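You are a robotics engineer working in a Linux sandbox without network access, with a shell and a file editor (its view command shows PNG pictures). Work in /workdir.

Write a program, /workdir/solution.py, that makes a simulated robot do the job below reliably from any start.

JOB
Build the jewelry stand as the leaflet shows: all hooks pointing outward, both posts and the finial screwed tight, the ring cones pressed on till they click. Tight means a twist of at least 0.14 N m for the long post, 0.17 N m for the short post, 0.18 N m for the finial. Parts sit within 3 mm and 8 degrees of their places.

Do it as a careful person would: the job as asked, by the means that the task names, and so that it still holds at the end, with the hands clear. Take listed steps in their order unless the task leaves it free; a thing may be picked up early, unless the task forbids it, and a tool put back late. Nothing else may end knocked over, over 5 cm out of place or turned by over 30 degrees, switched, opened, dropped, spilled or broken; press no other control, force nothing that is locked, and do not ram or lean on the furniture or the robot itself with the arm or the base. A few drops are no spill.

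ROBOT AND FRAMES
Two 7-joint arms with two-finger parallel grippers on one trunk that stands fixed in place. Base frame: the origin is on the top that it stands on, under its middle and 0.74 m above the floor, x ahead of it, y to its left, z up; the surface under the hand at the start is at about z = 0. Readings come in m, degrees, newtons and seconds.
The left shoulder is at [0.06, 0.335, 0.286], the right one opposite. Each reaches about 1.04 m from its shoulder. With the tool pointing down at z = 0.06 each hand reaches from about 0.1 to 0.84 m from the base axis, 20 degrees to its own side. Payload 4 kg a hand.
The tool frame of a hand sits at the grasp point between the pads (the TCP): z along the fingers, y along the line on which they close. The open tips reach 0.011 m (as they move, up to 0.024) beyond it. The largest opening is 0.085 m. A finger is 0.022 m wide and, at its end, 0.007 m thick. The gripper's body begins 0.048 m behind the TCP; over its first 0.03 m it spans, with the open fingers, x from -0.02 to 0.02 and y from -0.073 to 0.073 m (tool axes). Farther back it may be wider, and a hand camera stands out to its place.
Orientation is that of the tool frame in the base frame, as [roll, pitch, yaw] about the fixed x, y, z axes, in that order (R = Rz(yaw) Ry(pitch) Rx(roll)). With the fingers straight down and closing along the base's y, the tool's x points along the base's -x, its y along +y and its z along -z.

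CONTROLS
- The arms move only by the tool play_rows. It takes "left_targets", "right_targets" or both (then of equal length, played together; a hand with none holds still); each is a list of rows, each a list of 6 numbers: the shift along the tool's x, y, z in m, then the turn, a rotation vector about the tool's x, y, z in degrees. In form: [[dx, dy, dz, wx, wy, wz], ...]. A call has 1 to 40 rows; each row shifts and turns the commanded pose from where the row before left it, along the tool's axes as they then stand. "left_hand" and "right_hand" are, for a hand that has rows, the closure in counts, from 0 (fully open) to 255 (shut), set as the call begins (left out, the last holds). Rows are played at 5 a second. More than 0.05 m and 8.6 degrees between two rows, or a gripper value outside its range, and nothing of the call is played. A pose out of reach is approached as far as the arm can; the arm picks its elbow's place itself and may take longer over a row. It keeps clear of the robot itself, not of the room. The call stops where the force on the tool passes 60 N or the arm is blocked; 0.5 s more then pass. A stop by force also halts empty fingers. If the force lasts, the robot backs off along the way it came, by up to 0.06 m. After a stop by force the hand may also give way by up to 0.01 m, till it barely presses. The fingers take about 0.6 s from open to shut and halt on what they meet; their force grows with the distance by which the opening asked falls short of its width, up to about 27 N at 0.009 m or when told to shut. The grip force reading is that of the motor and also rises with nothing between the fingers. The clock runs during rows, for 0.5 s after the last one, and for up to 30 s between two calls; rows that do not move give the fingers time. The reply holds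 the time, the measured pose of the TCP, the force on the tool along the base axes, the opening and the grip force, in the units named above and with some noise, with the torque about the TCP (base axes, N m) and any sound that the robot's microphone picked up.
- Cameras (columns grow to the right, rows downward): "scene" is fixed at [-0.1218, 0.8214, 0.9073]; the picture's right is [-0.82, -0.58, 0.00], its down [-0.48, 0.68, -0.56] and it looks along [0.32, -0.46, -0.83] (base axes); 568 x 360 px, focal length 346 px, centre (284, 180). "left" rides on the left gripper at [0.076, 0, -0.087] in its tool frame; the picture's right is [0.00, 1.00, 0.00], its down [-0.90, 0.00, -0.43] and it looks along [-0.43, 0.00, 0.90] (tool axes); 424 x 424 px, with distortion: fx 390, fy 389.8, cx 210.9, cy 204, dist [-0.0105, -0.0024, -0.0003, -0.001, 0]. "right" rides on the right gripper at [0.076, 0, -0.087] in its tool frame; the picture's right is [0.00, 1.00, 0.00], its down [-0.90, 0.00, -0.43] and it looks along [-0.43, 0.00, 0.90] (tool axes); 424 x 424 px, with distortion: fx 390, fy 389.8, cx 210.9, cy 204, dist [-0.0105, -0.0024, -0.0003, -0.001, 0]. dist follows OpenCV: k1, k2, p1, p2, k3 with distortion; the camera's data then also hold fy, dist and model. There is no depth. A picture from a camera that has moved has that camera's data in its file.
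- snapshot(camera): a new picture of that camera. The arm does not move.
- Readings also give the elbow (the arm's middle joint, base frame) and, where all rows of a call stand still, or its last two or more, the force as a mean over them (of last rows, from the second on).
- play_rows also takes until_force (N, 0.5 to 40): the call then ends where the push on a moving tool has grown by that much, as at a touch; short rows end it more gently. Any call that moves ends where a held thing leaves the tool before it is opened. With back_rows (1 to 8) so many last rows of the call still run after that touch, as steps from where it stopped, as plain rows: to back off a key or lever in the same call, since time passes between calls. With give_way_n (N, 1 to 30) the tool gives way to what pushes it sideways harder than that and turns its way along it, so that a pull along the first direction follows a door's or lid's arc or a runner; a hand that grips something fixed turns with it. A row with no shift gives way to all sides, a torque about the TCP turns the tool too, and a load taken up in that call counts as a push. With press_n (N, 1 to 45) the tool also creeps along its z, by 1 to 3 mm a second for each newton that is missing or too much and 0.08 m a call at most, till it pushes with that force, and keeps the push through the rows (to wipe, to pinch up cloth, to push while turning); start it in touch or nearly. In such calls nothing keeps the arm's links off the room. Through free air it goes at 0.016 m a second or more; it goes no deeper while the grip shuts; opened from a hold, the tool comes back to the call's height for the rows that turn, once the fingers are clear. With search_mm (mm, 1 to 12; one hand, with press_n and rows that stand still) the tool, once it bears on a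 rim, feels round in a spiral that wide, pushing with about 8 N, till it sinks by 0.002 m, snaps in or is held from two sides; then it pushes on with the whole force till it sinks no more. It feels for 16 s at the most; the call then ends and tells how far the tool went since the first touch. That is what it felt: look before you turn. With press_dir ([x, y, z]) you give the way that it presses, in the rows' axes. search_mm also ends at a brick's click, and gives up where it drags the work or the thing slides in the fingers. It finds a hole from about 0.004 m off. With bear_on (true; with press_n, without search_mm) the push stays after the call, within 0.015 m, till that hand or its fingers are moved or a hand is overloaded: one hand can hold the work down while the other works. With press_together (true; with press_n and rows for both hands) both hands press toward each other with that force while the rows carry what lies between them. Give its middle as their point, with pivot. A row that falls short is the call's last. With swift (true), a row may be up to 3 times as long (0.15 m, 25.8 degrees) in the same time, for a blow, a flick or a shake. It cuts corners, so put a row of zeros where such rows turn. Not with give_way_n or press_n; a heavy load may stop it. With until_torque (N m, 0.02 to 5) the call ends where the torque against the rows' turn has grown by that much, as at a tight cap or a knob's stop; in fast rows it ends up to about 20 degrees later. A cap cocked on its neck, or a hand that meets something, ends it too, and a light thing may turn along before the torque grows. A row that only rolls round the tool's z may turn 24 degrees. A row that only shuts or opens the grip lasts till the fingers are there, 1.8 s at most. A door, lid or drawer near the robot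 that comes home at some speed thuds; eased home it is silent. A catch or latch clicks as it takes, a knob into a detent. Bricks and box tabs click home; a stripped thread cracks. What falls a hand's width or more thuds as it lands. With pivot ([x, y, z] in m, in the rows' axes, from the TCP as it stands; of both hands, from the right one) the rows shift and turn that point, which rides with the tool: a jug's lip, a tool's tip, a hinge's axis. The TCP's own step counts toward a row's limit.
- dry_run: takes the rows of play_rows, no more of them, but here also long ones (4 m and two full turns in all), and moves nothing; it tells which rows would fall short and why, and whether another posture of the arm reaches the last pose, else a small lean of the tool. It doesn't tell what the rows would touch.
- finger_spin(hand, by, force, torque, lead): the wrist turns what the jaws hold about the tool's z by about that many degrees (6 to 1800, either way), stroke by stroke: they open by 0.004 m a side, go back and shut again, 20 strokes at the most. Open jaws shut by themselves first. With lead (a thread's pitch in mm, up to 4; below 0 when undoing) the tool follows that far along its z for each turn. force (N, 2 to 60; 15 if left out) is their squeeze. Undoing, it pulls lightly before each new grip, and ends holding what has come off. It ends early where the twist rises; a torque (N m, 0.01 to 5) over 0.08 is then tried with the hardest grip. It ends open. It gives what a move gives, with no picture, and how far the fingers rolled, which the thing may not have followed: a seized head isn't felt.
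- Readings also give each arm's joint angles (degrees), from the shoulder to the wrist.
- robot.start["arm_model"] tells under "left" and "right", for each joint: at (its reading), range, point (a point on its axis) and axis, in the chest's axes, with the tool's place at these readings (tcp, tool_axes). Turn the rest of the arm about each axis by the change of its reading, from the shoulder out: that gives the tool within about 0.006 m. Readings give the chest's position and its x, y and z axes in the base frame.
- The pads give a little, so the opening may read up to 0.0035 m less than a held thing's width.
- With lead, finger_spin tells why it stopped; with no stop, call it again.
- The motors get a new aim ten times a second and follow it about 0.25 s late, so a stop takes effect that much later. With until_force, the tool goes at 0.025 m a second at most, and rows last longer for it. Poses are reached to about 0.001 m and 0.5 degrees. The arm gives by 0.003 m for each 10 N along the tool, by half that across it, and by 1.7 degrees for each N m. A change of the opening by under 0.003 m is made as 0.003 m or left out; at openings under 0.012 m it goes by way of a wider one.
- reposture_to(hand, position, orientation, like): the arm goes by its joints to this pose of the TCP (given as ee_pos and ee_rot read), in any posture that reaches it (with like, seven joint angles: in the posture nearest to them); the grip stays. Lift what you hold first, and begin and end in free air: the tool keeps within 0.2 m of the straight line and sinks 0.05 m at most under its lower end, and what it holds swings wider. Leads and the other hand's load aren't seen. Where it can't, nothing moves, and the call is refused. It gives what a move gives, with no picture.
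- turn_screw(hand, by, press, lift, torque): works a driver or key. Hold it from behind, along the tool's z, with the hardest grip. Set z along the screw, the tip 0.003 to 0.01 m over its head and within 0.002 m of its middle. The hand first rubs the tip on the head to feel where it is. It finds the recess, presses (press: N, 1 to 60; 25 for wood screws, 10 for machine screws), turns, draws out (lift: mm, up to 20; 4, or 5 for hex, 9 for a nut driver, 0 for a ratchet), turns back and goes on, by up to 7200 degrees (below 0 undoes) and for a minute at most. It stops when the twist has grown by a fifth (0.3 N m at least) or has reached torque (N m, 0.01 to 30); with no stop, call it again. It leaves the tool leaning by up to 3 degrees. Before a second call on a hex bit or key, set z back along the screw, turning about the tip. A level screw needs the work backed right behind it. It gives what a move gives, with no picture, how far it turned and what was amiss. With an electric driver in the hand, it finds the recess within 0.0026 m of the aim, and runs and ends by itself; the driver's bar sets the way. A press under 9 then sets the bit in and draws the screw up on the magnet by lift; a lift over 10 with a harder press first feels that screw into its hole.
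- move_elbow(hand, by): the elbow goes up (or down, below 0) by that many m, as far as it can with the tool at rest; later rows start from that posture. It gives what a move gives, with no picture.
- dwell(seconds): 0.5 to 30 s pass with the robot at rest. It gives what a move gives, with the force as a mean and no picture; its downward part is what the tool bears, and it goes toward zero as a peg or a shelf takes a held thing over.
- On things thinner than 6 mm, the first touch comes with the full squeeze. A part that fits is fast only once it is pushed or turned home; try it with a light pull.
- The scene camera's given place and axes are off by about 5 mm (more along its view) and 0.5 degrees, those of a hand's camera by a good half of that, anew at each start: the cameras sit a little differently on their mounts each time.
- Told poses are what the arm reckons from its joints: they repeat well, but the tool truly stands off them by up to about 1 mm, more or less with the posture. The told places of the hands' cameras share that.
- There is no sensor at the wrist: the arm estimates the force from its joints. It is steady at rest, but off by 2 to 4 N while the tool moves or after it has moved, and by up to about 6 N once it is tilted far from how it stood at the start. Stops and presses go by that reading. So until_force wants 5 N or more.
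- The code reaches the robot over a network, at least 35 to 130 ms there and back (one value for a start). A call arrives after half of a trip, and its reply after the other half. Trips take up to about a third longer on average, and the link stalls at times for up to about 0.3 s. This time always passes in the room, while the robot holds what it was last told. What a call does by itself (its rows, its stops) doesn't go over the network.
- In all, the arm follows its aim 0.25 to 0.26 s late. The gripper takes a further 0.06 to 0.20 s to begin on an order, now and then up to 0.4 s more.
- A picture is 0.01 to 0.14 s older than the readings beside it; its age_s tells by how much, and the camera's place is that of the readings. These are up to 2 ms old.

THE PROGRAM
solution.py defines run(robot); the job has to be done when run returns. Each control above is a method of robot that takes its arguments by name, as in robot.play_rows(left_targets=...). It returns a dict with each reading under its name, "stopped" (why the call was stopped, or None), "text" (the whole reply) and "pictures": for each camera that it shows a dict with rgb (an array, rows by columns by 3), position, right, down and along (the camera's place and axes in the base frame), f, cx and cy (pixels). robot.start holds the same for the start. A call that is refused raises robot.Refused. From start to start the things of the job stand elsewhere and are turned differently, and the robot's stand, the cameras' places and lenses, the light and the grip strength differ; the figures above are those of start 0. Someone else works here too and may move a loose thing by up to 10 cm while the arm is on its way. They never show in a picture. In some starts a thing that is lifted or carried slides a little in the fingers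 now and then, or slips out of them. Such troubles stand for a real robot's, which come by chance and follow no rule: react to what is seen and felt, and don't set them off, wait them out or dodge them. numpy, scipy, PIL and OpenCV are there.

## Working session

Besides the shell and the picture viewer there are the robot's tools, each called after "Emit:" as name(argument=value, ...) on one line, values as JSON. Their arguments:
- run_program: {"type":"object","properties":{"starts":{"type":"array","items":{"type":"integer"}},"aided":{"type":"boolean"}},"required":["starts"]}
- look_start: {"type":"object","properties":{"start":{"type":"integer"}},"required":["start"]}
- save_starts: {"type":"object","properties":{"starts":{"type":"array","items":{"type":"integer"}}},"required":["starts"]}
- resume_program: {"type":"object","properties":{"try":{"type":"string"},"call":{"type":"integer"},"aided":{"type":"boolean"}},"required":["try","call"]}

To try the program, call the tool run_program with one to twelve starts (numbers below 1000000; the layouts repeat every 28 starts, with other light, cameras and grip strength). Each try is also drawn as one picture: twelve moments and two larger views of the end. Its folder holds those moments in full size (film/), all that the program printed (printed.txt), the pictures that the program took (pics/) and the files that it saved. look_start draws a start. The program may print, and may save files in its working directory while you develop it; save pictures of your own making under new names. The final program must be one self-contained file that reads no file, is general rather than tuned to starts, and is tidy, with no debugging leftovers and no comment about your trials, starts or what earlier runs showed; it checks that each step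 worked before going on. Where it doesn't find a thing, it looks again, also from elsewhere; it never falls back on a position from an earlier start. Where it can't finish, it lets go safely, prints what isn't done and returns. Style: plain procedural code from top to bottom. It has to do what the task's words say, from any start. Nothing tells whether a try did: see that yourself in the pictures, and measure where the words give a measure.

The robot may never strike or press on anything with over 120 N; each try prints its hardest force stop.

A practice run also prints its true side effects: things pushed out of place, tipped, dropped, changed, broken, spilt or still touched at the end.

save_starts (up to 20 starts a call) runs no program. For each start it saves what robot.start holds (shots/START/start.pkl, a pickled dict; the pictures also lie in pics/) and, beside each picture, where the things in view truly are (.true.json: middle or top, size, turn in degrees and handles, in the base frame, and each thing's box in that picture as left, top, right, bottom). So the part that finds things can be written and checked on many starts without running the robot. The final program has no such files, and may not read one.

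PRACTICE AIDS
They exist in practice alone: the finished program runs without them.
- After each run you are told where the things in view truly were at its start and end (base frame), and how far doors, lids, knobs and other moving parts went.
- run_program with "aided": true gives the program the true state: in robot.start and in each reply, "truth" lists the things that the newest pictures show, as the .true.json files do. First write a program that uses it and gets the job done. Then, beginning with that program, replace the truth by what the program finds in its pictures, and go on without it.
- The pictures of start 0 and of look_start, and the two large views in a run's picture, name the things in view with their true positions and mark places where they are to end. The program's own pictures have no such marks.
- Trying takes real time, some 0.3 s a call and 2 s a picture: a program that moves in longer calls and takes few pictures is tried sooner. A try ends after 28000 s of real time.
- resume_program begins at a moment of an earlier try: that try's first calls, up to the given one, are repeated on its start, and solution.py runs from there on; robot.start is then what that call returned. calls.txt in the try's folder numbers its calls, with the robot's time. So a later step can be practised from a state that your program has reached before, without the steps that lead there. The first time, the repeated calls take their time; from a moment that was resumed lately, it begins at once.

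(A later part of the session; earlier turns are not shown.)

```bash
cd /workdir && cat src/f_finding.py src/g_survey.py
```

```text
# ---------------------------------------------------------------- finding things

CERTAIN = 9


def middle_of(thing):
    return apply(thing["pose"], MIDDLE[thing["kind"]])


def is_upright(pose):
    return pose[2, 2] > 0.97


def loose(*kinds):
    return [thing for thing in state["things"] if not thing["fitted"] and thing is not state["held"]
            and (not kinds or thing["kind"] in kinds)]


def known(kind):
    return sum(thing["kind"] == kind for thing in state["things"])


def fitted(*kinds):
    return [thing for thing in state["things"] if thing["fitted"] and (not kinds or thing["kind"] in kinds)]


def solids_of(things):
    return [solid for thing in things for solid in placed(FITTINGS if thing["kind"] == "slab" else SHAPE[thing["kind"]], thing["pose"])]


def usable_pixels(view, covers):
    """The pixels that the fingers, what they hold and some other things leave free."""
    return view["free"] & ~cv2.dilate(silhouette(view, solids_of(covers + [state["held"]] * bool(state["held"]))), disc(5))


def best_overlays(view, evidence, pixel, rests, floor, scale):
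    """Slides the outlines of some kinds and resting poses over the evidence round a pixel, and gives their poses, the best first."""
    small = cv2.resize(evidence, None, fx=scale, fy=scale, interpolation=cv2.INTER_AREA)
    rows, columns = np.nonzero(small > 0.1)
    spot, padded, overlays = back_project(view, pixel, floor + 0.01)[0], np.pad(small, 200), []
    for kind, rest in rests if len(rows) else ():
        period, tries = PERIOD[kind] if is_upright(rest) else 360, []
        for yaw in [0] if kind in ROUND and is_upright(rest) else range(0, period, 15 if period == 360 else 8):
            pose = shift(spot[0], spot[1], floor) @ turn("z", yaw) @ rest
            flats = [(project(view, solid) + 0.5) * scale - 0.5 for solid in placed(SHAPE[kind], pose)]
            low, high = np.floor(np.vstack(flats).min(0)).astype(int), np.ceil(np.vstack(flats).max(0)).astype(int)
            size = np.minimum(high - low + 1, 200)
            corner = np.array([columns.min(), rows.min()]) - size * 2 // 3
            end = np.array([columns.max(), rows.max()]) + size * 2 // 3 + 2
            window = padded[corner[1] + 200:end[1] + 200, corner[0] + 200:end[0] + 200]
            template = paint([flat - low for flat in flats], size[::-1]).astype(np.float32)
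            _, gain, _, at = cv2.minMaxLoc(cv2.matchTemplate(window, template, cv2.TM_CCORR))
            middle = apply(pose, MIDDLE[kind])
            moved = back_project(view, project(view, middle[None]) + (corner + at - low) / scale, middle[2])[0]
            tries.append((gain, kind, shift(*(moved - middle)) @ pose))
        overlays += sorted(tries, key=lambda overlay: -overlay[0])[:2]
    return [(kind, pose) for _, kind, pose in sorted(overlays, key=lambda overlay: -overlay[0])]


def fit_loose(kind, pose, play, *seen):
    """Fits a part to some views, each with its usable pixels: by colour, and metal also by sharp edges, as it mirrors what is round it."""
    pose, match, shown = fit([(view, COLOUR[kind], SHAPE[kind], free) for view, free in seen], pose, play)
    if COLOUR[kind] != "metal":
        return pose, match, shown
    crisp, sharpness, _ = fit([(view, "sharp", SHAPE[kind], free) for view, free in seen], pose, play, reaches=(5, 3, 2))
    if kind == "short hook":
        return crisp, max(sharpness - 0.05, (match + sharpness) / 2), shown
    return pose, (match + sharpness) / 2, shown


def right_metal(view, kind, mask):
    """Whether some pixels have the colour of a part's metal: silver for short hooks, or else brass, unless it glares."""
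    brass = (view["brass"] * mask).sum() / max(1, (view["metal"] * mask).sum())
    glare = (mask * (view["light"] > 1.9)).sum() > 0.2 * mask.sum()
    return COLOUR[kind] != "metal" or (brass < 0.5 if kind == "short hook" else brass > 0.25 or glare)


def judge(view, kind, pose, free, evidence):
    """Fits a resting part to a view and tells how well it explains what is there."""
    pose, match, shown = fit_loose(kind, pose, (6, 6, 0.2, 0.2, 0.2, 10), (view, free))
    mask = silhouette(view, placed(SHAPE[kind], pose))
    ring = cv2.dilate(mask, disc(8)) & ~mask & view["free"]
    ray = view["eye"][:3, 3] - pose[:3, 3]
    distance = np.linalg.norm(ray)
    end_on = kind in ROUND and kind != "dish" and abs(ray @ pose[:3, 2]) > 0.965 * distance
    match *= 1 if right_metal(view, kind, mask) else 0.4
    return {"kind": kind, "pose": pose, "fitted": False, "match": match, "shown": shown, "mask": mask,
            "gain": (evidence * mask).sum(), "green": ((view["table"] + view["wood"]) * ring).sum() / max(1, ring.sum()),
            "trust": match * shown / (0.3 + distance) / (1 + end_on)}


def search(view, colour, free):
    """The parts of one colour that a view shows lying about. What only looks a little like one is noted in the view."""
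    found = []
    left = (view[colour] > 0.4).astype(np.uint8) & free
    if colour != "marble":
        left &= cv2.dilate(bare_table(view), disc(30)) | view["slab"]
    count, labels = cv2.connectedComponents(cv2.dilate(left, disc(3)))
    for label in range(1, count):
        blob = left & (labels == label)
        while blob.any():
            pixel = np.argwhere(blob).mean(0)[::-1]
            spot = back_project(view, pixel, 0.01)[0]
            distance = np.linalg.norm(spot - view["eye"][:3, 3])
            area = blob.sum() * (1000 * distance / view["lens"][0, 0]) ** 2
            kinds = [kind for kind in SHAPE if COLOUR[kind] == colour and area > LEAST_AREA[kind]]
            if not kinds or distance > 0.9 or inside(spot[None], state["edges"])[0] < 0:
                break
            on_slab = colour != "marble" and (np.abs(apply(inverse(state["slab"]["pose"]), spot)[:2]) < [0.145, 0.065]).all()
            evidence = (np.where(left & ~cv2.dilate(blob, disc(2)), 0.3, view[colour]) - 0.3).astype(np.float32) * free
            evidence = np.where(cv2.dilate(blob, disc(4)), evidence, np.minimum(evidence, 0))
            scale = min(1, distance / 0.45) / (5 if colour == "marble" else 1)
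            overlays = best_overlays(view, evidence, pixel, [(kind, rest) for kind in kinds for rest in RESTS[kind]], SLAB_TOP * on_slab, scale)
            judged = [judge(view, kind, pose, free, evidence) for kind, pose in overlays[:8]]
            best = max(judged, key=lambda thing: thing["gain"] * (0.3 + thing["match"]), default=None)
            if best is None or best["gain"] <= 0:
                break
            if best["match"] > 0.55 and best["shown"] > 0.45 and (on_slab or best["green"] > 0.3):
                found.append({key: best[key] for key in ("kind", "pose", "fitted", "match", "shown", "trust")})
            elif on_slab or best["green"] > 0.3:
                view["oddities"] += [(best["match"], kind, middle_of(best)) for kind in kinds if right_metal(view, kind, blob)]
            blob &= ~cv2.dilate(best["mask"], disc(3))
            free = free & ~best["mask"]
    return found


def find_slab(views):
    """The slab's pose; its fittings tell which way round it lies."""
    best = (0.5, None)
    for view in views:
        for thing in search(view, "marble", view["free"]):
            for yaw in (0, 180):
                sights = [(view, "marble", SHAPE["slab"], view["free"]), (view, "brass", FITTINGS, view["free"])]
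                pose = fit(sights, thing["pose"] @ turn("z", yaw), (6, 6, 0.2, 0.2, 0.2, 5))[0]
                _, match, shown = fit([(view, "sharp", FITTINGS, view["free"])], pose, (1, 1, 0.2, 0.2, 0.2, 0.5), reaches=(2,))
                best = max(best, (match * min(1, 0.4 + shown * thing["shown"]), pose), key=lambda option: option[0])
    return best[1]


def same_place(one, other):
    """Whether two findings are of the same part."""
    distance = np.linalg.norm(middle_of(one)[:2] - middle_of(other)[:2])
    if distance > 0.07 or COLOUR[one["kind"]] != COLOUR[other["kind"]]:
        return False
    first, second = [apply(thing["pose"], SKIN[thing["kind"]])[:, :2] for thing in (one, other)]
    return distance < 0.013 or any((cKDTree(a).query(b)[0] < 0.002).mean() > 0.4 for a, b in ((first, second), (second, first)))


def update_things(view):
    """Brings the list of loose parts up to date with a view."""
    for thing in loose():
        pixels = project(view, apply(thing["pose"], SKIN[thing["kind"]]))
        empty = np.maximum(view["table"] + view["wood"], view["slab"] * (thing["kind"] != "short hook") * (1 - view[COLOUR[thing["kind"]]]))
        if pick_pixels(empty * view["free"], pixels).mean() > 0.7:
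            forget(thing)
    free, found = usable_pixels(view, fitted()), []
    for colour in ("teal", "pink", "metal"):
        found += search(view, colour, free)
        free = free & ~cv2.dilate(silhouette(view, solids_of(found)), disc(2))
    for new in found:
        old = sorted([thing for thing in loose() if same_place(thing, new)], key=lambda thing: -thing["trust"])
        if not old:
            state["things"].append(new)
        elif new["trust"] > 0.85 * old[0]["trust"]:
            old[0].update(new)
            for thing in old[1:]:
                forget(thing)
    map_clutter(view)


def forget(thing):
    """Strikes a part off the list, and notes that it should be looked for near its last place."""
    state["things"] = [other for other in state["things"] if other is not thing]
    state["hints"].append((thing["kind"], middle_of(thing) * [1, 1, 0]))


# ---------------------------------------------------------------- surveying the table

def begin(robot):
    state.update({"robot": robot, "reading": robot.start, "table tint": {}, "mount": {}, "mount error": {}, "lens": {},
                  "things": [], "eyes": [], "examined": [], "slab": None, "held": None, "parked": set(), "failed": [], "hints": [], "heard": "", "last": None, "stand lost": False, "sweeps": 0,
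                  "leaflet": np.zeros((0, 3)), "rest": {hand: np.array([np.sign(SHOULDER[hand][1]) * 60, 0, 0, 70, 0, 100, 0]) for hand in HANDS},
                  "clutter": np.zeros(len(FINE_GRID), bool), "table": np.array([SHOULDER[hand][:2] for hand in HANDS])})
    views = [make_view("scene", robot.start["pictures"]["scene"])]
    for hand in HANDS:
        state["mount"][hand] = inverse(tool_pose(hand)) @ told_eye(robot.start["pictures"][hand])
        views.append(make_view(hand, robot.start["pictures"][hand], opening(hand)))
        state["lens"][hand] = views[-1]["lens"]
    for view in views:
        widen_table(view)
    return views


def expected_view(hand, tool):
    return {"eye": tool @ state["mount"][hand], "lens": state["lens"][hand]}


def well_shown(view, points):
    pixels = project(view, points) - view["lens"][:2, 2]
    return (np.abs(pixels).max(1) < 165) & ((pixels[:, 1] < 50) | (np.abs(pixels[:, 0]) < 100))


def lookouts(attempt):
    """High postures all round a shoulder, from which the camera sees the table near it and far from it."""
    return [np.array([swing + 5 * attempt, lean + 6 * attempt, 0, bend - 6 * attempt, 0, 180 - lean - bend - tilt, 0])
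            for swing in range(-135, 136, 15) for lean, bend, tilt in ((-28, 108, 12), (-22, 108, 36), (5, 78, 36))]


def sweep_table(earlier, attempt):
    """Takes pictures from above until they cover the table within reach; what was hidden gets a second picture."""
    cells, views = grid(0.02, 0), []
    reach = cKDTree([SHOULDER[hand][:2] for hand in HANDS]).query(cells[:, :2])[0]
    cells = cells[(reach < 0.8) & (FEET.query(cells[:, :2])[0] > 0.06)]
    need = np.ones(len(cells))
    for hand in HANDS:
        use(hand)
        open_jaws(hand)
        options, shape = lookouts(attempt), hand_shape(OPEN)
        while True:
            wanted = need * (inside(cells, state["edges"]) > 0.03) * (cells[:, 1] > -0.03 if hand == "left" else 1)
            points = with_other_arm(obstacles(), hand)
            gains = [wanted[well_shown(expected_view(hand, arm_chain(hand, joints)[2]), cells)].sum()
                     * (posture_clearance(hand, joints, shape, points) > 0.02) for joints in options]
            if max(gains) < 30:
                break
            best = options.pop(np.argmax([gain / (150 + effort(hand, joints)) for gain, joints in zip(gains, options)]))
            try:
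                travel(hand, best)
            except Trouble:
                continue
            views.append(look(hand))
            widen_table(views[-1])
            hidden = (pick_pixels(views[-1]["pale"], project(views[-1], cells)) > 0) & (need == 1)
            need = np.where(well_shown(views[-1], cells), 0.5 * hidden, need)
        if hand not in state["mount error"]:
            calibrate(hand, earlier + views)
    return views


def look_at(spot, distance, hands=HANDS, row=-0.05):
    """Takes a picture of a spot from a side that has not been used lately. The row tells where in the picture it shall lie."""
    hands, options = [state["held"]["hand"]] if state["held"] else hands, []
    for hand in hands:
        aim = apply(state["mount"][hand], [0, row * distance, distance])
        for yaw in range(0, 360, 20):
            for lean in (0, 12, -12, 24, -30):
                tool = shift(*spot) @ turn("z", yaw) @ turn("y", 180 + lean) @ shift(*-aim)
                eye = apply(tool, state["mount"][hand][:3, 3])
                stale = sum(np.linalg.norm(eye - earlier) < 0.4 * distance for earlier in state["eyes"][-6:])
                options += [(effort(hand, joints) + 4 * abs(lean - 40 * max(row, 0)) + 300 * stale, hand, joints, eye) for joints in postures(hand, tool)]
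    points = {hand: with_other_arm(obstacles(), hand) for hand in hands}
    for _, hand, joints, eye in sorted(options, key=lambda option: option[0]):
        high = points[hand][points[hand][:, 2] > spot[2] + 0.06]
        blocked = (cKDTree(np.linspace(spot, eye, 20)).query(high[:, :3])[0] < high[:, 3] + 0.015).any()
        if not blocked and posture_clearance(hand, joints, OPEN_HAND, points[hand]) > 0.02:
            use(hand)
            travel(hand, joints)
            if not state["held"]:
                open_jaws(hand)
            state["eyes"].append(eye)
            return look(hand)
    raise Trouble("there is no place to look from")


def examine(kind, spot):
    """Looks from two sides for a part that may lie askew or on something."""
    others = [thing for thing in state["things"] if thing["fitted"] or np.linalg.norm(middle_of(thing) - spot) > 0.025]
    seen = [(view, usable_pixels(view, others)) for view in [look_at(spot, 0.28) for _ in range(2)]]
    around = placed([lathe((0, 75), (40, 75))], shift(*spot[:2]))
    near, far = [(view[COLOUR[kind]] * silhouette(view, around) - 0.3).astype(np.float32) * free for view, free in seen]
    attitudes = [turn("y", pitch) @ turn("x", roll) for pitch in (0, 30, -30, 65, -65) for roll in range(0, 360, 45)]
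    if kind in ROUND:
        attitudes = [turn("y", pitch) for pitch in range(0, 181, 15)]
    rests, view, fits = RESTS[kind] + [resting(kind, attitude) for attitude in attitudes], seen[0][0], []
    for _, pose in best_overlays(view, near, project(view, spot[None])[0], [(kind, rest) for rest in rests], 0, 0.6)[:16]:
        ray = view["eye"][:3, 3] - apply(pose, MIDDLE[kind])
        lifted = [shift(*ray * height / ray[2]) @ pose for height in np.arange(-0.008, 0.04, 0.004)]
        pose = max(lifted, key=lambda option: (far * silhouette(seen[1][0], placed(SHAPE[kind], option))).sum())
        fits.append(fit_loose(kind, pose, (4, 4, 4, 10, 10, 10), *seen))
    pose, match, _ = max(fits, key=lambda result: result[1] * (result[2] > 0.5), default=(None, 0, 0))
    note("EXAMINED", kind, match, pose if pose is None else pose[:3, 2:].ravel())
    if match > 0.6 and right_metal(view, kind, silhouette(view, placed(SHAPE[kind], pose))):
        found = {"kind": kind, "pose": pose, "fitted": False, "match": match, "trust": CERTAIN}
        state["things"] = [thing for thing in state["things"] if thing["fitted"] or not same_place(thing, found)] + [found]


def calibrate(hand, views):
    """Finds out how a camera truly sits, from the outline of its own fingers against bare table."""
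    cells = grid(0.02, 0)
    bare = sum(pick_pixels(bare_table(view), project(view, cells)) for view in views) > 0
    reach = np.linalg.norm(cells[:, :2] - SHOULDER[hand][:2], axis=1)
    room = cKDTree(cells[~bare]).query(cells)[0] - np.maximum(reach - 0.55, 0)
    for _ in range(3):
        spot = cells[np.argmax(room)]
        room[np.linalg.norm(cells - spot, axis=1) < 0.1] = -1
        sights, view = [], look_at(spot, 0.42, [hand], row=0.3)
        for width in (0.05, 0.015, None):
            view["eye"] = state["mount"][hand]
            background = cv2.dilate(bare_table(view), disc(40))
            sights.append((view, "finger", pads(view["width"]), background & ~silhouette(view, finger_links(view["width"]))))
            if width:
                set_jaws(hand, width)
                view = look(hand)
        set_jaws(hand, OPEN)
        tool, match, _ = fit(sights, np.eye(4), (4, 4, 4, 0.2, 0.2, 0.2), state["mount"][hand], (20, 14, 8, 4, 3, 2))
        if match > 0.8:
            break
    state["mount error"][hand] = inverse(state["mount"][hand]) @ inverse(tool) @ state["mount"][hand]
    return match


def survey(views):
    """Finds the slab, the leaflet and the parts."""
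    for attempt in range(3):
        views += sweep_table(views, attempt)
        for view in views:
            aim_view(view)
        pose = find_slab(views)
        if pose is not None:
            break
    else:
        raise Trouble("the slab is nowhere to be seen")
    state["slab"] = {"kind": "slab", "pose": pose, "fitted": True}
    state["things"].append(state["slab"])
    map_leaflet(views)
    for view in views:
        aim_view(view)
        update_things(view)
    check_doubtful_things()


def check_doubtful_things():
    """Takes a second look at parts that were poorly seen or of which there seem to be too many."""
    for _ in range(8):
        surplus = [kind for kind in SHAPE if known(kind) > COUNT[kind]]
        doubtful = [thing for thing in loose() if thing.get("looks", 0) < 2 and (thing["trust"] < 0.6 or thing["kind"] in surplus)]
        if not doubtful:
            break
        thing = min(doubtful, key=lambda other: other["trust"])
        thing["looks"] = thing.get("looks", 0) + 1
        trust = thing["trust"]
        update_things(look_at(middle_of(thing), 0.36))
        if thing["trust"] == trust and thing["kind"] in surplus and trust < 0.6:
            forget(thing)
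```

```bash
cd /workdir && cat src/e_motion.py src/h_grasps.py
```

```text
# ---------------------------------------------------------------- moving

class Trouble(Exception):
    """A step did not go as planned."""


class Blocked(Trouble):
    """The arm cannot get to a place this way."""


def tool_pose(hand):
    reading = state["reading"]
    return make_pose(reading[hand + "_ee_pos"], Rotation.from_euler("xyz", reading[hand + "_ee_rot"], degrees=True).as_matrix())


def joints_of(hand):
    return np.array(state["reading"][hand + "_joint angles"]) * JOINT_SIGN[hand]


def opening(hand):
    return state["reading"][hand + "_gripper_width"]


def call(control, **arguments):
    """Runs one of the robot's controls, and notes sounds and the loss of a held part."""
    try:
        reply = state["reading"] = getattr(state["robot"], control)(**arguments)
    except state["robot"].Refused as refusal:
        raise Blocked(f"{control} was refused: {refusal}") from refusal
    state["heard"] += str(reply.get("heard", ""))
    held = state["held"]
    if held and opening(held["hand"]) < 0.002:
        state["held"], held["pose"] = None, tool_pose(held["hand"]) @ held["grip"]
        forget(held)
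        open_jaws(held["hand"])
        raise Trouble(f"the {held['kind']} slipped out of the fingers")
    if held and "left the" in str(reply["stopped"]):
        call("dwell", seconds=0.5)
        held.update(width=opening(held["hand"]), grasp=held["grasp"] | {"fits": False})
        raise Trouble(f"the {held['kind']} slipped and hangs in the fingers")
    return reply


def play(hand, rows, width=None, **options):
    if width is not None:
        options[hand + "_hand"] = int(np.clip(round(255 * (1 - width / OPEN)), 0, 255))
    return call("play_rows", **{hand + "_targets": rows}, **options)


def set_jaws(hand, width):
    play(hand, [STILL], width)


def open_jaws(hand):
    if opening(hand) < OPEN - 0.002:
        set_jaws(hand, OPEN)


def move(hand, *poses, step=0.04, **options):
    """Moves the tool in straight lines through some poses."""
    start, rows = tool_pose(hand), []
    for goal in poses:
        distance, angle = gap(start, goal)
        count = int(np.ceil(max(distance / step, angle / 7, 1)))
        spin = Rotation.from_matrix(start[:3, :3].T @ goal[:3, :3]).as_rotvec() / count
        for i in range(count):
            axes = start[:3, :3] @ Rotation.from_rotvec(i * spin).as_matrix()
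            rows.append([float(value) for value in (*(axes.T @ (goal[:3, 3] - start[:3, 3]) / count), *np.degrees(spin))])
        start = goal
    for first in range(0, len(rows), 40):
        if play(hand, rows[first:first + 40], **options)["stopped"]:
            break
    return state["reading"]


def raised(pose, height):
    return shift(z=height) @ pose


def carried_shape(hand):
    held = state["held"]
    return hand_shape(opening(hand), placed(SHAPE[held["kind"]], held["grip"]) if held and held["hand"] == hand else ())


def effort(hand, joints):
    """How much it takes to get to a posture, in degrees of the joint that has farthest to go."""
    return np.abs(joints - joints_of(hand)).max() + 80 * (OTHER[hand] not in state["parked"])


def routes(hand, goal):
    """Series of postures by which the arm gets to a goal posture without touching anything, the low and roomy ones first."""
    start, shape, points = joints_of(hand), carried_shape(hand), with_other_arm(obstacles(), hand, joints_of(OTHER[hand]))
    at_ends = [(end, posture_clearance(hand, end, shape, points)) for end in (start, goal)]
    ends = np.array([arm_chain(hand, joints)[2][:3, 3] for joints in (start, goal)])

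    def higher(joints, height, position=None):
        tool = arm_chain(hand, joints)[2]
        options = postures(hand, raised(tool if position is None else make_pose(position, tool[:3, :3]), height), room=2)
        return min(options, key=lambda option: np.abs(option - joints).max(), default=joints)

    def folded(joints, lean, bend):
        return np.array([joints[0], lean, 0, bend, 0, 170 - lean - bend, joints[6]])

    def is_clear(joints, needed):
        needed = min(needed, *[room - 0.003 + 0.001 * np.abs(joints - end).max() for end, room in at_ends])
        over_table = not state["held"] or inside(arm_chain(hand, joints)[2][None, :3, 3], state["edges"])[0] > min(0.05, inside(ends, state["edges"]).min() - 0.01)
        return over_table and posture_clearance(hand, joints, shape, points) >= needed

    def along_line(height, stops, bow):
        parts = np.arange(1, stops + 1) / (stops + 1)
        aside = bow * np.cross(ends[1] - ends[0], [0, 0, 1])
        return [higher(start + part * (goal - start), height, ends[0] + part * (ends[1] - ends[0]) + np.sin(np.pi * part) * aside) for part in parts]

    low = [[]] + [along_line(height, stops, bow) for height in (0.015, 0.05) for stops in (1, 3) for bow in (0, 0.25, -0.25)]
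    ways = [[higher((start + goal) / 2, height)] for height in (0.04, 0.12)] + [along_line(0.12, stops, 0) for stops in (1, 3)]
    for height in (0.08, 0.16, 0.26):
        first, last = higher(start, height), higher(goal, height)
        ways += [[first], [last], [first, last], [first, higher((first + last) / 2, height, ends.mean(0)), last]]
    for lean, bend in ((20, 85), (0, 85), (-20, 100)):
        middle = [folded(start, lean, bend), folded(goal, lean, bend)]
        ways += [middle[:1], middle[1:], middle, [higher(start, 0.12), *middle, higher(goal, 0.12)]]
    for needed, group in ((0.02, low), (0.012, low), (0.02, ways), (0.008, ways)):
        for way in group:
            stops = [start, *way, goal]
            legs = [np.linspace(a, b, int(np.abs(b - a).max() / 3) + 3) for a, b in zip(stops, stops[1:])]
            samples = np.vstack([leg[1:] for leg in legs])
            if all(is_clear(joints, needed) for offset in range(4) for joints in samples[offset::4]):
                yield [joints for leg in legs if np.ptp(leg, axis=0).max() > 0.1 for joints in straight_pieces(hand, leg)]


def straight_pieces(hand, leg):
    """Splits a series of postures where the tool would swing wide or dip; gives the end of each piece."""
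    path = np.array([arm_chain(hand, joints)[2][:3, 3] for joints in leg])
    swing = np.linalg.norm(path - np.linspace(path[0], path[-1], len(path)), axis=1).max()
    if len(leg) < 4 or (swing < 0.16 and path[:, 2].min() > path[[0, -1], 2].min() - 0.03):
        return [leg[-1]]
    return straight_pieces(hand, leg[:len(leg) // 2 + 1]) + straight_pieces(hand, leg[len(leg) // 2:])


def go_to_posture(hand, joints, splits=3):
    """Moves the arm by its joints; a move that the robot refuses as a whole is made in halves."""
    tool = arm_chain(hand, joints)[2]
    try:
        call("reposture_to", hand=hand, position=tool[:3, 3].tolist(), like=(joints * JOINT_SIGN[hand]).tolist(),
             orientation=Rotation.from_matrix(tool[:3, :3]).as_euler("xyz", degrees=True).tolist())
    except Blocked:
        if not splits:
            raise
        go_to_posture(hand, (joints_of(hand) + joints) / 2, splits - 1)
        go_to_posture(hand, joints, splits - 1)
    distance, angle = gap(tool, tool_pose(hand))
    if distance > 0.01 or angle > 3:
        raise Blocked(f"the {hand} arm did not arrive: {state['reading']['stopped']}")


def travel(hand, goal):
    """Takes the arm to a posture; where a way fails, it tries another."""
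    for attempt in range(3):
        way = next(islice(routes(hand, goal), 2 * attempt, None), None)
        if way is None:
            break
        try:
            for joints in way:
                go_to_posture(hand, joints)
            return
        except Blocked as trouble:
            note("travel", trouble)
    raise Blocked(f"the {hand} arm finds no clear way")


def park(hand):
    """Raises an arm out of the other one's way."""
    if hand in state["parked"]:
        return
    side, shape, points = np.sign(SHOULDER[hand][1]), hand_shape(OPEN), obstacles()
    options = [np.array([side * swing, 0, 0, 70, 0, 100, np.clip(joints_of(hand)[6], -90, 90)]) for swing in (60, 40, 20, 0)]
    state["rest"][hand] = max(options, key=lambda joints: posture_clearance(hand, joints, shape, points))
    travel(hand, state["rest"][hand])
    state["parked"].add(hand)


def use(hand):
    park(OTHER[hand])
    state["parked"].discard(hand)


def look(hand):
    view, held = make_view(hand, state["robot"].snapshot(camera=hand)["pictures"][hand], opening(hand)), state["held"]
    if held:
        held["pose"] = view["tool"] @ held["grip"]
    return view


# ---------------------------------------------------------------- grasps and plans

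GAPE, SKEW_GAPE = 0.010, 0.018
HOVER = 0.06
REGRIP_COST = 600
LEAST_ROOM, SQUEEZE = 0.001, -0.003
OPEN_HAND = hand_shape(OPEN)


def grasps_at(tip, back, closing, width, fits, cost=0, gape=GAPE):
    """Both ways to take a part with the finger tips' middle at a point (in mm) and the hand lying back along a direction."""
    width, back = width / 1000, np.array(back, float)
    tools = [make_pose(np.array(tip) / 1000 + tip_reach(width) * back, np.array([np.cross(y, -back), y, -back]).T)
             for y in (np.array(closing, float), -np.array(closing, float))]
    return [{"tool": tool, "width": width, "fits": fits, "cost": cost, "gape": gape, "shape": hand_shape(width + gape)} for tool in tools]


def sin_cos(degrees):
    return np.sin(np.radians(degrees)), np.cos(np.radians(degrees))


def pad_dip(lean):
    """How far, in mm, a leaning pad's corner lies below the middle of its tip."""
    sin, cos = sin_cos(abs(lean))
    return 5.75 * sin + 5.3 * (1 - cos)


def grasps_from_above(height, width, yaws=(0,), gape=GAPE):
    found = []
    for lean in (0, 15, -15, 30, -30):
        sin, cos = sin_cos(lean)
        for yaw in yaws:
            axes = turn("z", yaw)[:3, :3]
            found += grasps_at(axes @ [6 * sin, 0, height + pad_dip(lean)], axes @ [-sin, 0, cos], axes[:, 1], width, True, 4 * abs(lean), gape)
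    return found


def round_grasps(radius, height, tilt=90, most_slant=0):
    """From the top for fitting; aslant to stand the part up or to shift it."""
    found = grasps_at((0, 0, max(2.8, height - 2)), (0, 0, 1), (0, 1, 0), 2 * radius, True)
    for slant in (20, 38, 45, 52, 70, 130, 110, 90):
        sin, cos = sin_cos(slant)
        tip = (min(6, radius - 2.5 - pad_dip(90 - slant) + (tilt - 90) / 10), 0, max(height, pad_dip(slant) + 2.5))
        found += grasps_at(tip, (-sin, 0, cos), (0, 1, 0), 2 * radius, slant <= most_slant, 900 * (slant <= most_slant))
    return [grasp | {"may skew": True} for grasp in found]


def side_grasps(kind, *places):
    """Where something lies close beside a round part, it is shifted by some other place, given by height and radius."""
    found, rest = [], RESTS[kind][1]
    for height, radius in places:
        along, _, above = 1000 * apply(rest, [0, 0, height / 1000])
        for lean in (0, 25, -25):
            sin, cos = sin_cos(lean)
            found += grasps_at((along, 0, max(above - 5, 2.5 + pad_dip(lean))), (sin, 0, cos), (0, 1, 0), 2 * radius, False, 500)
    return [grasp | {"tool": inverse(rest) @ grasp["tool"]} for grasp in found]


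def end_grasps(kind):
    """Where there is no room beside a lying round part, it is shifted by its two ends."""
    rest, found = RESTS[kind][1], []
    along = 1000 * np.vstack(placed(SHAPE[kind], rest))[:, 0]
    for lean in (0, 20, -20, 35, -35):
        sin, cos = sin_cos(lean)
        tip = ((along.min() + along.max()) / 2, -7 * np.sign(lean), (1.5 if kind == "cone" else 4) + pad_dip(lean))
        found += grasps_at(tip, (0, sin, cos), (1, 0, 0), np.ptp(along), False, 400)
    return [grasp | {"tool": inverse(rest) @ grasp["tool"]} for grasp in found]


def hook_grasps():
    """A lying hook is taken aslant by its block, clear of its rod, so that a quarter turn stands it up in the hand."""
    found = []
    for side in (1, -1):
        for slant in (45, 52, 38, 0, 20, -20, -45):
            sin, cos = sin_cos(slant)
            found += grasps_at((0, side * 2.8 * cos, 9.6 + 2.8 * sin), (0, side * cos, sin), (1, 0, 0), 14, slant > 30, 2 * abs(slant - 45) * (slant > 30))
        for slant in (0, 25, -25):
            sin, cos = sin_cos(slant)
            found += grasps_at((0, side * (pad_dip(slant) + 2), 2), (0, side * cos, sin), (1, 0, 0), 14, False, 250)
        for lean in (0, 25, -25, 45, -45):
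            sin, cos = sin_cos(lean)
            found += grasps_at((-2 * sin, side * (pad_dip(lean) - 4), 3.1), (sin, side * cos, 0), (0, 0, 1), 29.8, False, 30 + 4 * max(0, abs(lean) - 25))
    for lean in (0, 20, -20, 45, -45):
        sin, cos = sin_cos(lean)
        found += grasps_at((-2 * sin, 0, 5 + pad_dip(lean)), (sin, 0, cos), (0, 1, 0), 14, True, abs(lean) + 4 * max(0, abs(lean) - 20))
    return found


def mirror_grasps():
    """A mirror that has fallen over is taken aslant across its rim."""
    found = grasps_from_above(54, 8)
    for side in (1, -1):
        for slant in (45, 35, 55):
            sin, cos = sin_cos(slant)
            found += grasps_at((0, side * (pad_dip(slant) - 2.3), 50 - 6 * sin), (0, side * cos, sin), (1, 0, 0), 63.7, True, 300 + 4 * abs(slant - 45))
    return found


GRASPS = {
    "mirror": mirror_grasps(),
    "dish": grasps_from_above(10, 54.6),
    "cone": side_grasps("cone", (33, 10)) + end_grasps("cone") + round_grasps(12, 0, 101, 20),
    "long post": side_grasps("long post", (8, 12.4), (25, 12.4), (68, 12.4)) + round_grasps(12.4, 48),
    "short post": side_grasps("short post", (2, 12.4), (38, 12.4), (62, 3.9)) + end_grasps("short post") + round_grasps(12.4, 20),
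    "finial": side_grasps("finial", (29, 9.9)) + end_grasps("finial") + round_grasps(13.3, 0),
    "six-way hub": grasps_from_above(14, 26, (0, 30, 60, 90, 120, 150), 0.007),
    "four-way hub": grasps_from_above(14, 26, (0, 45, 90, 135), 0.007),
    "long hook": hook_grasps(),
    "short hook": hook_grasps(),
}


def alike(kind, pose, step=20):
    """The poses that a part cannot be told from."""
    if kind in ROUND and is_upright(pose):
        return [pose @ turn("z", yaw) for yaw in range(0, 360, step)]
    return [pose]


def skewed(thing, angle):
    """The pose that a lying round part takes when jaws close on it askew."""
    pivot = shift(*apply(thing["pose"], GRASPS[thing["kind"]][-1]["tool"][:3, 3]))
    return pivot @ turn("z", angle) @ inverse(pivot) @ thing["pose"]


def free_spots(thing):
    """Roomy places on the table, near the part or near the slab, where a part can be put down for a new grip."""
    cells, points = grid(0.02, 0), obstacles(without=thing)
    cells = cells[(inside(cells, state["edges"]) > 0.09) & (FEET.query(cells[:, :2])[0] > 0.19)]
    room, from_post = cKDTree(points[points[:, 2] < 0.15, :2]).query(cells[:, :2])[0], np.linalg.norm(cells - state["slab"]["pose"][:3, 3], axis=1)
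    room[from_post < 0.18] = 0
    detour = np.linalg.norm(cells - middle_of(thing), axis=1) + from_post
    merit = np.where(room > (0.075 if "hub" in thing["kind"] or "long" in thing["kind"] else 0.05), np.minimum(room, 0.09) - 0.1 * detour, -9)
    left, right = [np.abs(np.linalg.norm(cells[:, :2] - SHOULDER[hand][:2], axis=1) - 0.46) < 0.22 for hand in HANDS]
    spots = []
    for zone in [left & right] * 8 + [left & ~right, right & ~left] * 5:
        if merit[zone].max(initial=-9) > -9:
            spots.append(cells[zone][np.argmax(merit[zone])])
            merit[np.linalg.norm(cells - spots[-1], axis=1) < 0.09] = -9
    return spots


def way_stations(thing):
    """The poses in which a part can rest between two grips, in groups of poses that are alike."""
    kind, stations = thing["kind"], []
    for spot in [] if thing["fitted"] else free_spots(thing):
        for rest in RESTS[kind][kind == "mirror":3]:
            yaws = [0] if kind in ROUND and is_upright(rest) else range(0, 2 * PERIOD[kind] if "hub" in kind else 360, 30)
            stations += [alike(kind, shift(*spot) @ turn("z", yaw) @ rest, 30) for yaw in yaws]
    return stations


def reach_costs(hand, grasp, poses):
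    """For a grasp on a part at many poses: how awkward it is for the arm, and its postures there and above."""
    tools = poses @ grasp["tool"]
    costs, joints = np.full(len(tools), np.inf), np.zeros((len(tools), 2, 7))
    chosen = np.flatnonzero((tools[:, 2, 2] < -0.42) & (np.abs(tools[:, 2, 1]) < 0.56))
    chosen = chosen[floor_room(tools[chosen], grasp["shape"]) > 0.002]
    for failed_hand, failed in state["failed"]:
        if failed_hand == hand:
            chosen = chosen[np.abs((tools[chosen] - failed) * [1, 1, 1, 15]).max((1, 2), initial=0) > 0.25]
    if len(chosen):
        down, above = solve_arm(hand, tools[chosen]), solve_arm(hand, raised(tools[chosen], HOVER))
        bend, roll, pitch, spin = np.abs(down[..., 3:]).transpose(2, 0, 1)
        awkward = 0.3 * (roll + spin) + 5 * np.maximum(25 - pitch, 0) + 2 * np.maximum(roll - 90, 0) + 8 * np.maximum(np.abs(bend - 92) - 43, 0)
        awkward += 10 * np.maximum(np.maximum(roll, spin) - 155, 0) + 15 * np.maximum(pitch - 103, 0)
        awkward += 1000 * np.abs(tools[chosen, 2, 1:2])
        awkward = np.where(np.abs(above - down).max(2) < 40, awkward, np.inf)
        costs[chosen] = awkward.min(1)
        joints[chosen] = np.stack([down, above], 2)[np.arange(len(chosen)), awkward.argmin(1)]
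    return costs, joints


def room_cost(hand, shape, joints, points, least):
    """What the lack of room at a grasp costs."""
    room = posture_clearance(hand, joints[0], shape, points)
    if room < least or posture_clearance(hand, joints[1], OPEN_HAND, points) < 0.003:
        return np.inf
    return 20000 * max(0, 0.008 - room) + 200000 * max(0, LEAST_ROOM - room)


def cheapest_chain(costs, grasp_costs):
    """From costs by station and hold: the pairs of them that lead from the first station to the last, or None."""
    ahead, onward = [costs[-1] + grasp_costs], []
    for _ in range(3):
        onward.append((costs[1:-1] + ahead[-1]).min(1) + REGRIP_COST)
        ahead.append(np.minimum(ahead[0], (costs[1:-1] + onward[-1][:, None]).min(0, initial=np.inf) + grasp_costs))
    chain, station = [], 0
    for level in (3, 2, 1, 0):
        hold = np.argmin(costs[station] + ahead[level])
        if np.isinf(costs[station, hold] + ahead[level][hold]):
            return None
        if ahead[0][hold] <= ahead[level][hold]:
            return chain + [(station, hold), (len(costs) - 1, hold)]
        chain += [(station, hold), (1 + np.argmin(costs[1:-1, hold] + onward[level - 1]), hold)]
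        station = chain[-1][0]


def plan(thing, goals=None, least=LEAST_ROOM):
    """The picks and places, in turn, that bring a part to one of the goal poses (or any free spot) with few grips; or None."""
    kind, points = thing["kind"], {hand: with_other_arm(obstacles(without=thing), hand) for hand in HANDS}
    holds = [(hand, grasp) for hand in HANDS for grasp in GRASPS[kind]]
    skews = (15, -15, 30, -30) if kind in ROUND and not is_upright(thing["pose"]) else ()
    stations = [alike(kind, thing["pose"]) + [skewed(thing, angle) for angle in skews], *way_stations(thing)]
    stations.append([pose for goal in goals for pose in alike(kind, goal)] if goals else sum(stations[1:], []) or [thing["pose"]])
    poses, firsts = np.concatenate(stations), np.cumsum([0] + [len(station) for station in stations])
    if thing is state["held"]:
        holds.append((thing["hand"], thing["grasp"] | {"tool": inverse(thing["grip"])}))
    costs, joints = [np.stack(table, 1) for table in zip(*[reach_costs(hand, grasp, poses) for hand, grasp in holds])]
    costs[firsts[-2]:, [bool(goals) and not grasp["fits"] for _, grasp in holds]] = np.inf
    costs[1:1 + len(skews)] += 200 + 10 * np.abs(skews).reshape(-1, 1) + [0 if grasp.get("may skew") else np.inf for _, grasp in holds]
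    costs[:firsts[1]] += [80 * (OTHER[hand] not in state["parked"]) for hand, _ in holds]
    costs += 60 * np.linalg.norm(poses[:, :3, 3] - thing["pose"][:3, 3], axis=1, keepdims=True)
    checked = np.zeros(costs.shape, bool)
    if thing is state["held"]:
        costs[:firsts[1]], costs[0, -1], checked[0, -1] = np.inf, 0, True
    while chain := cheapest_chain(np.minimum.reduceat(costs, firsts[:-1]), np.array([grasp["cost"] for _, grasp in holds])):
        steps = [(firsts[station] + np.argmin(costs[firsts[station]:firsts[station + 1], hold]), hold) for station, hold in chain]
        if all(checked[step] for step in steps):
            return [{"hand": holds[hold][0], "grasp": holds[hold][1], "pose": poses[row], "joints": joints[row, hold, 1],
                     "skew": (0, *skews)[row] if row <= len(skews) else 0, "cost": costs[row, hold], "least": least} for row, hold in steps]
        for row, hold in steps:
            if not checked[row, hold]:
                hand, grasp = holds[hold]
                shape = hand_shape(grasp["width"] + GAPE + SKEW_GAPE) if 0 < row <= len(skews) else grasp["shape"]
                costs[row, hold] += room_cost(hand, shape, joints[row, hold], points[hand], least if row < firsts[1] else LEAST_ROOM)
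                checked[row, hold] = True
    return None
```

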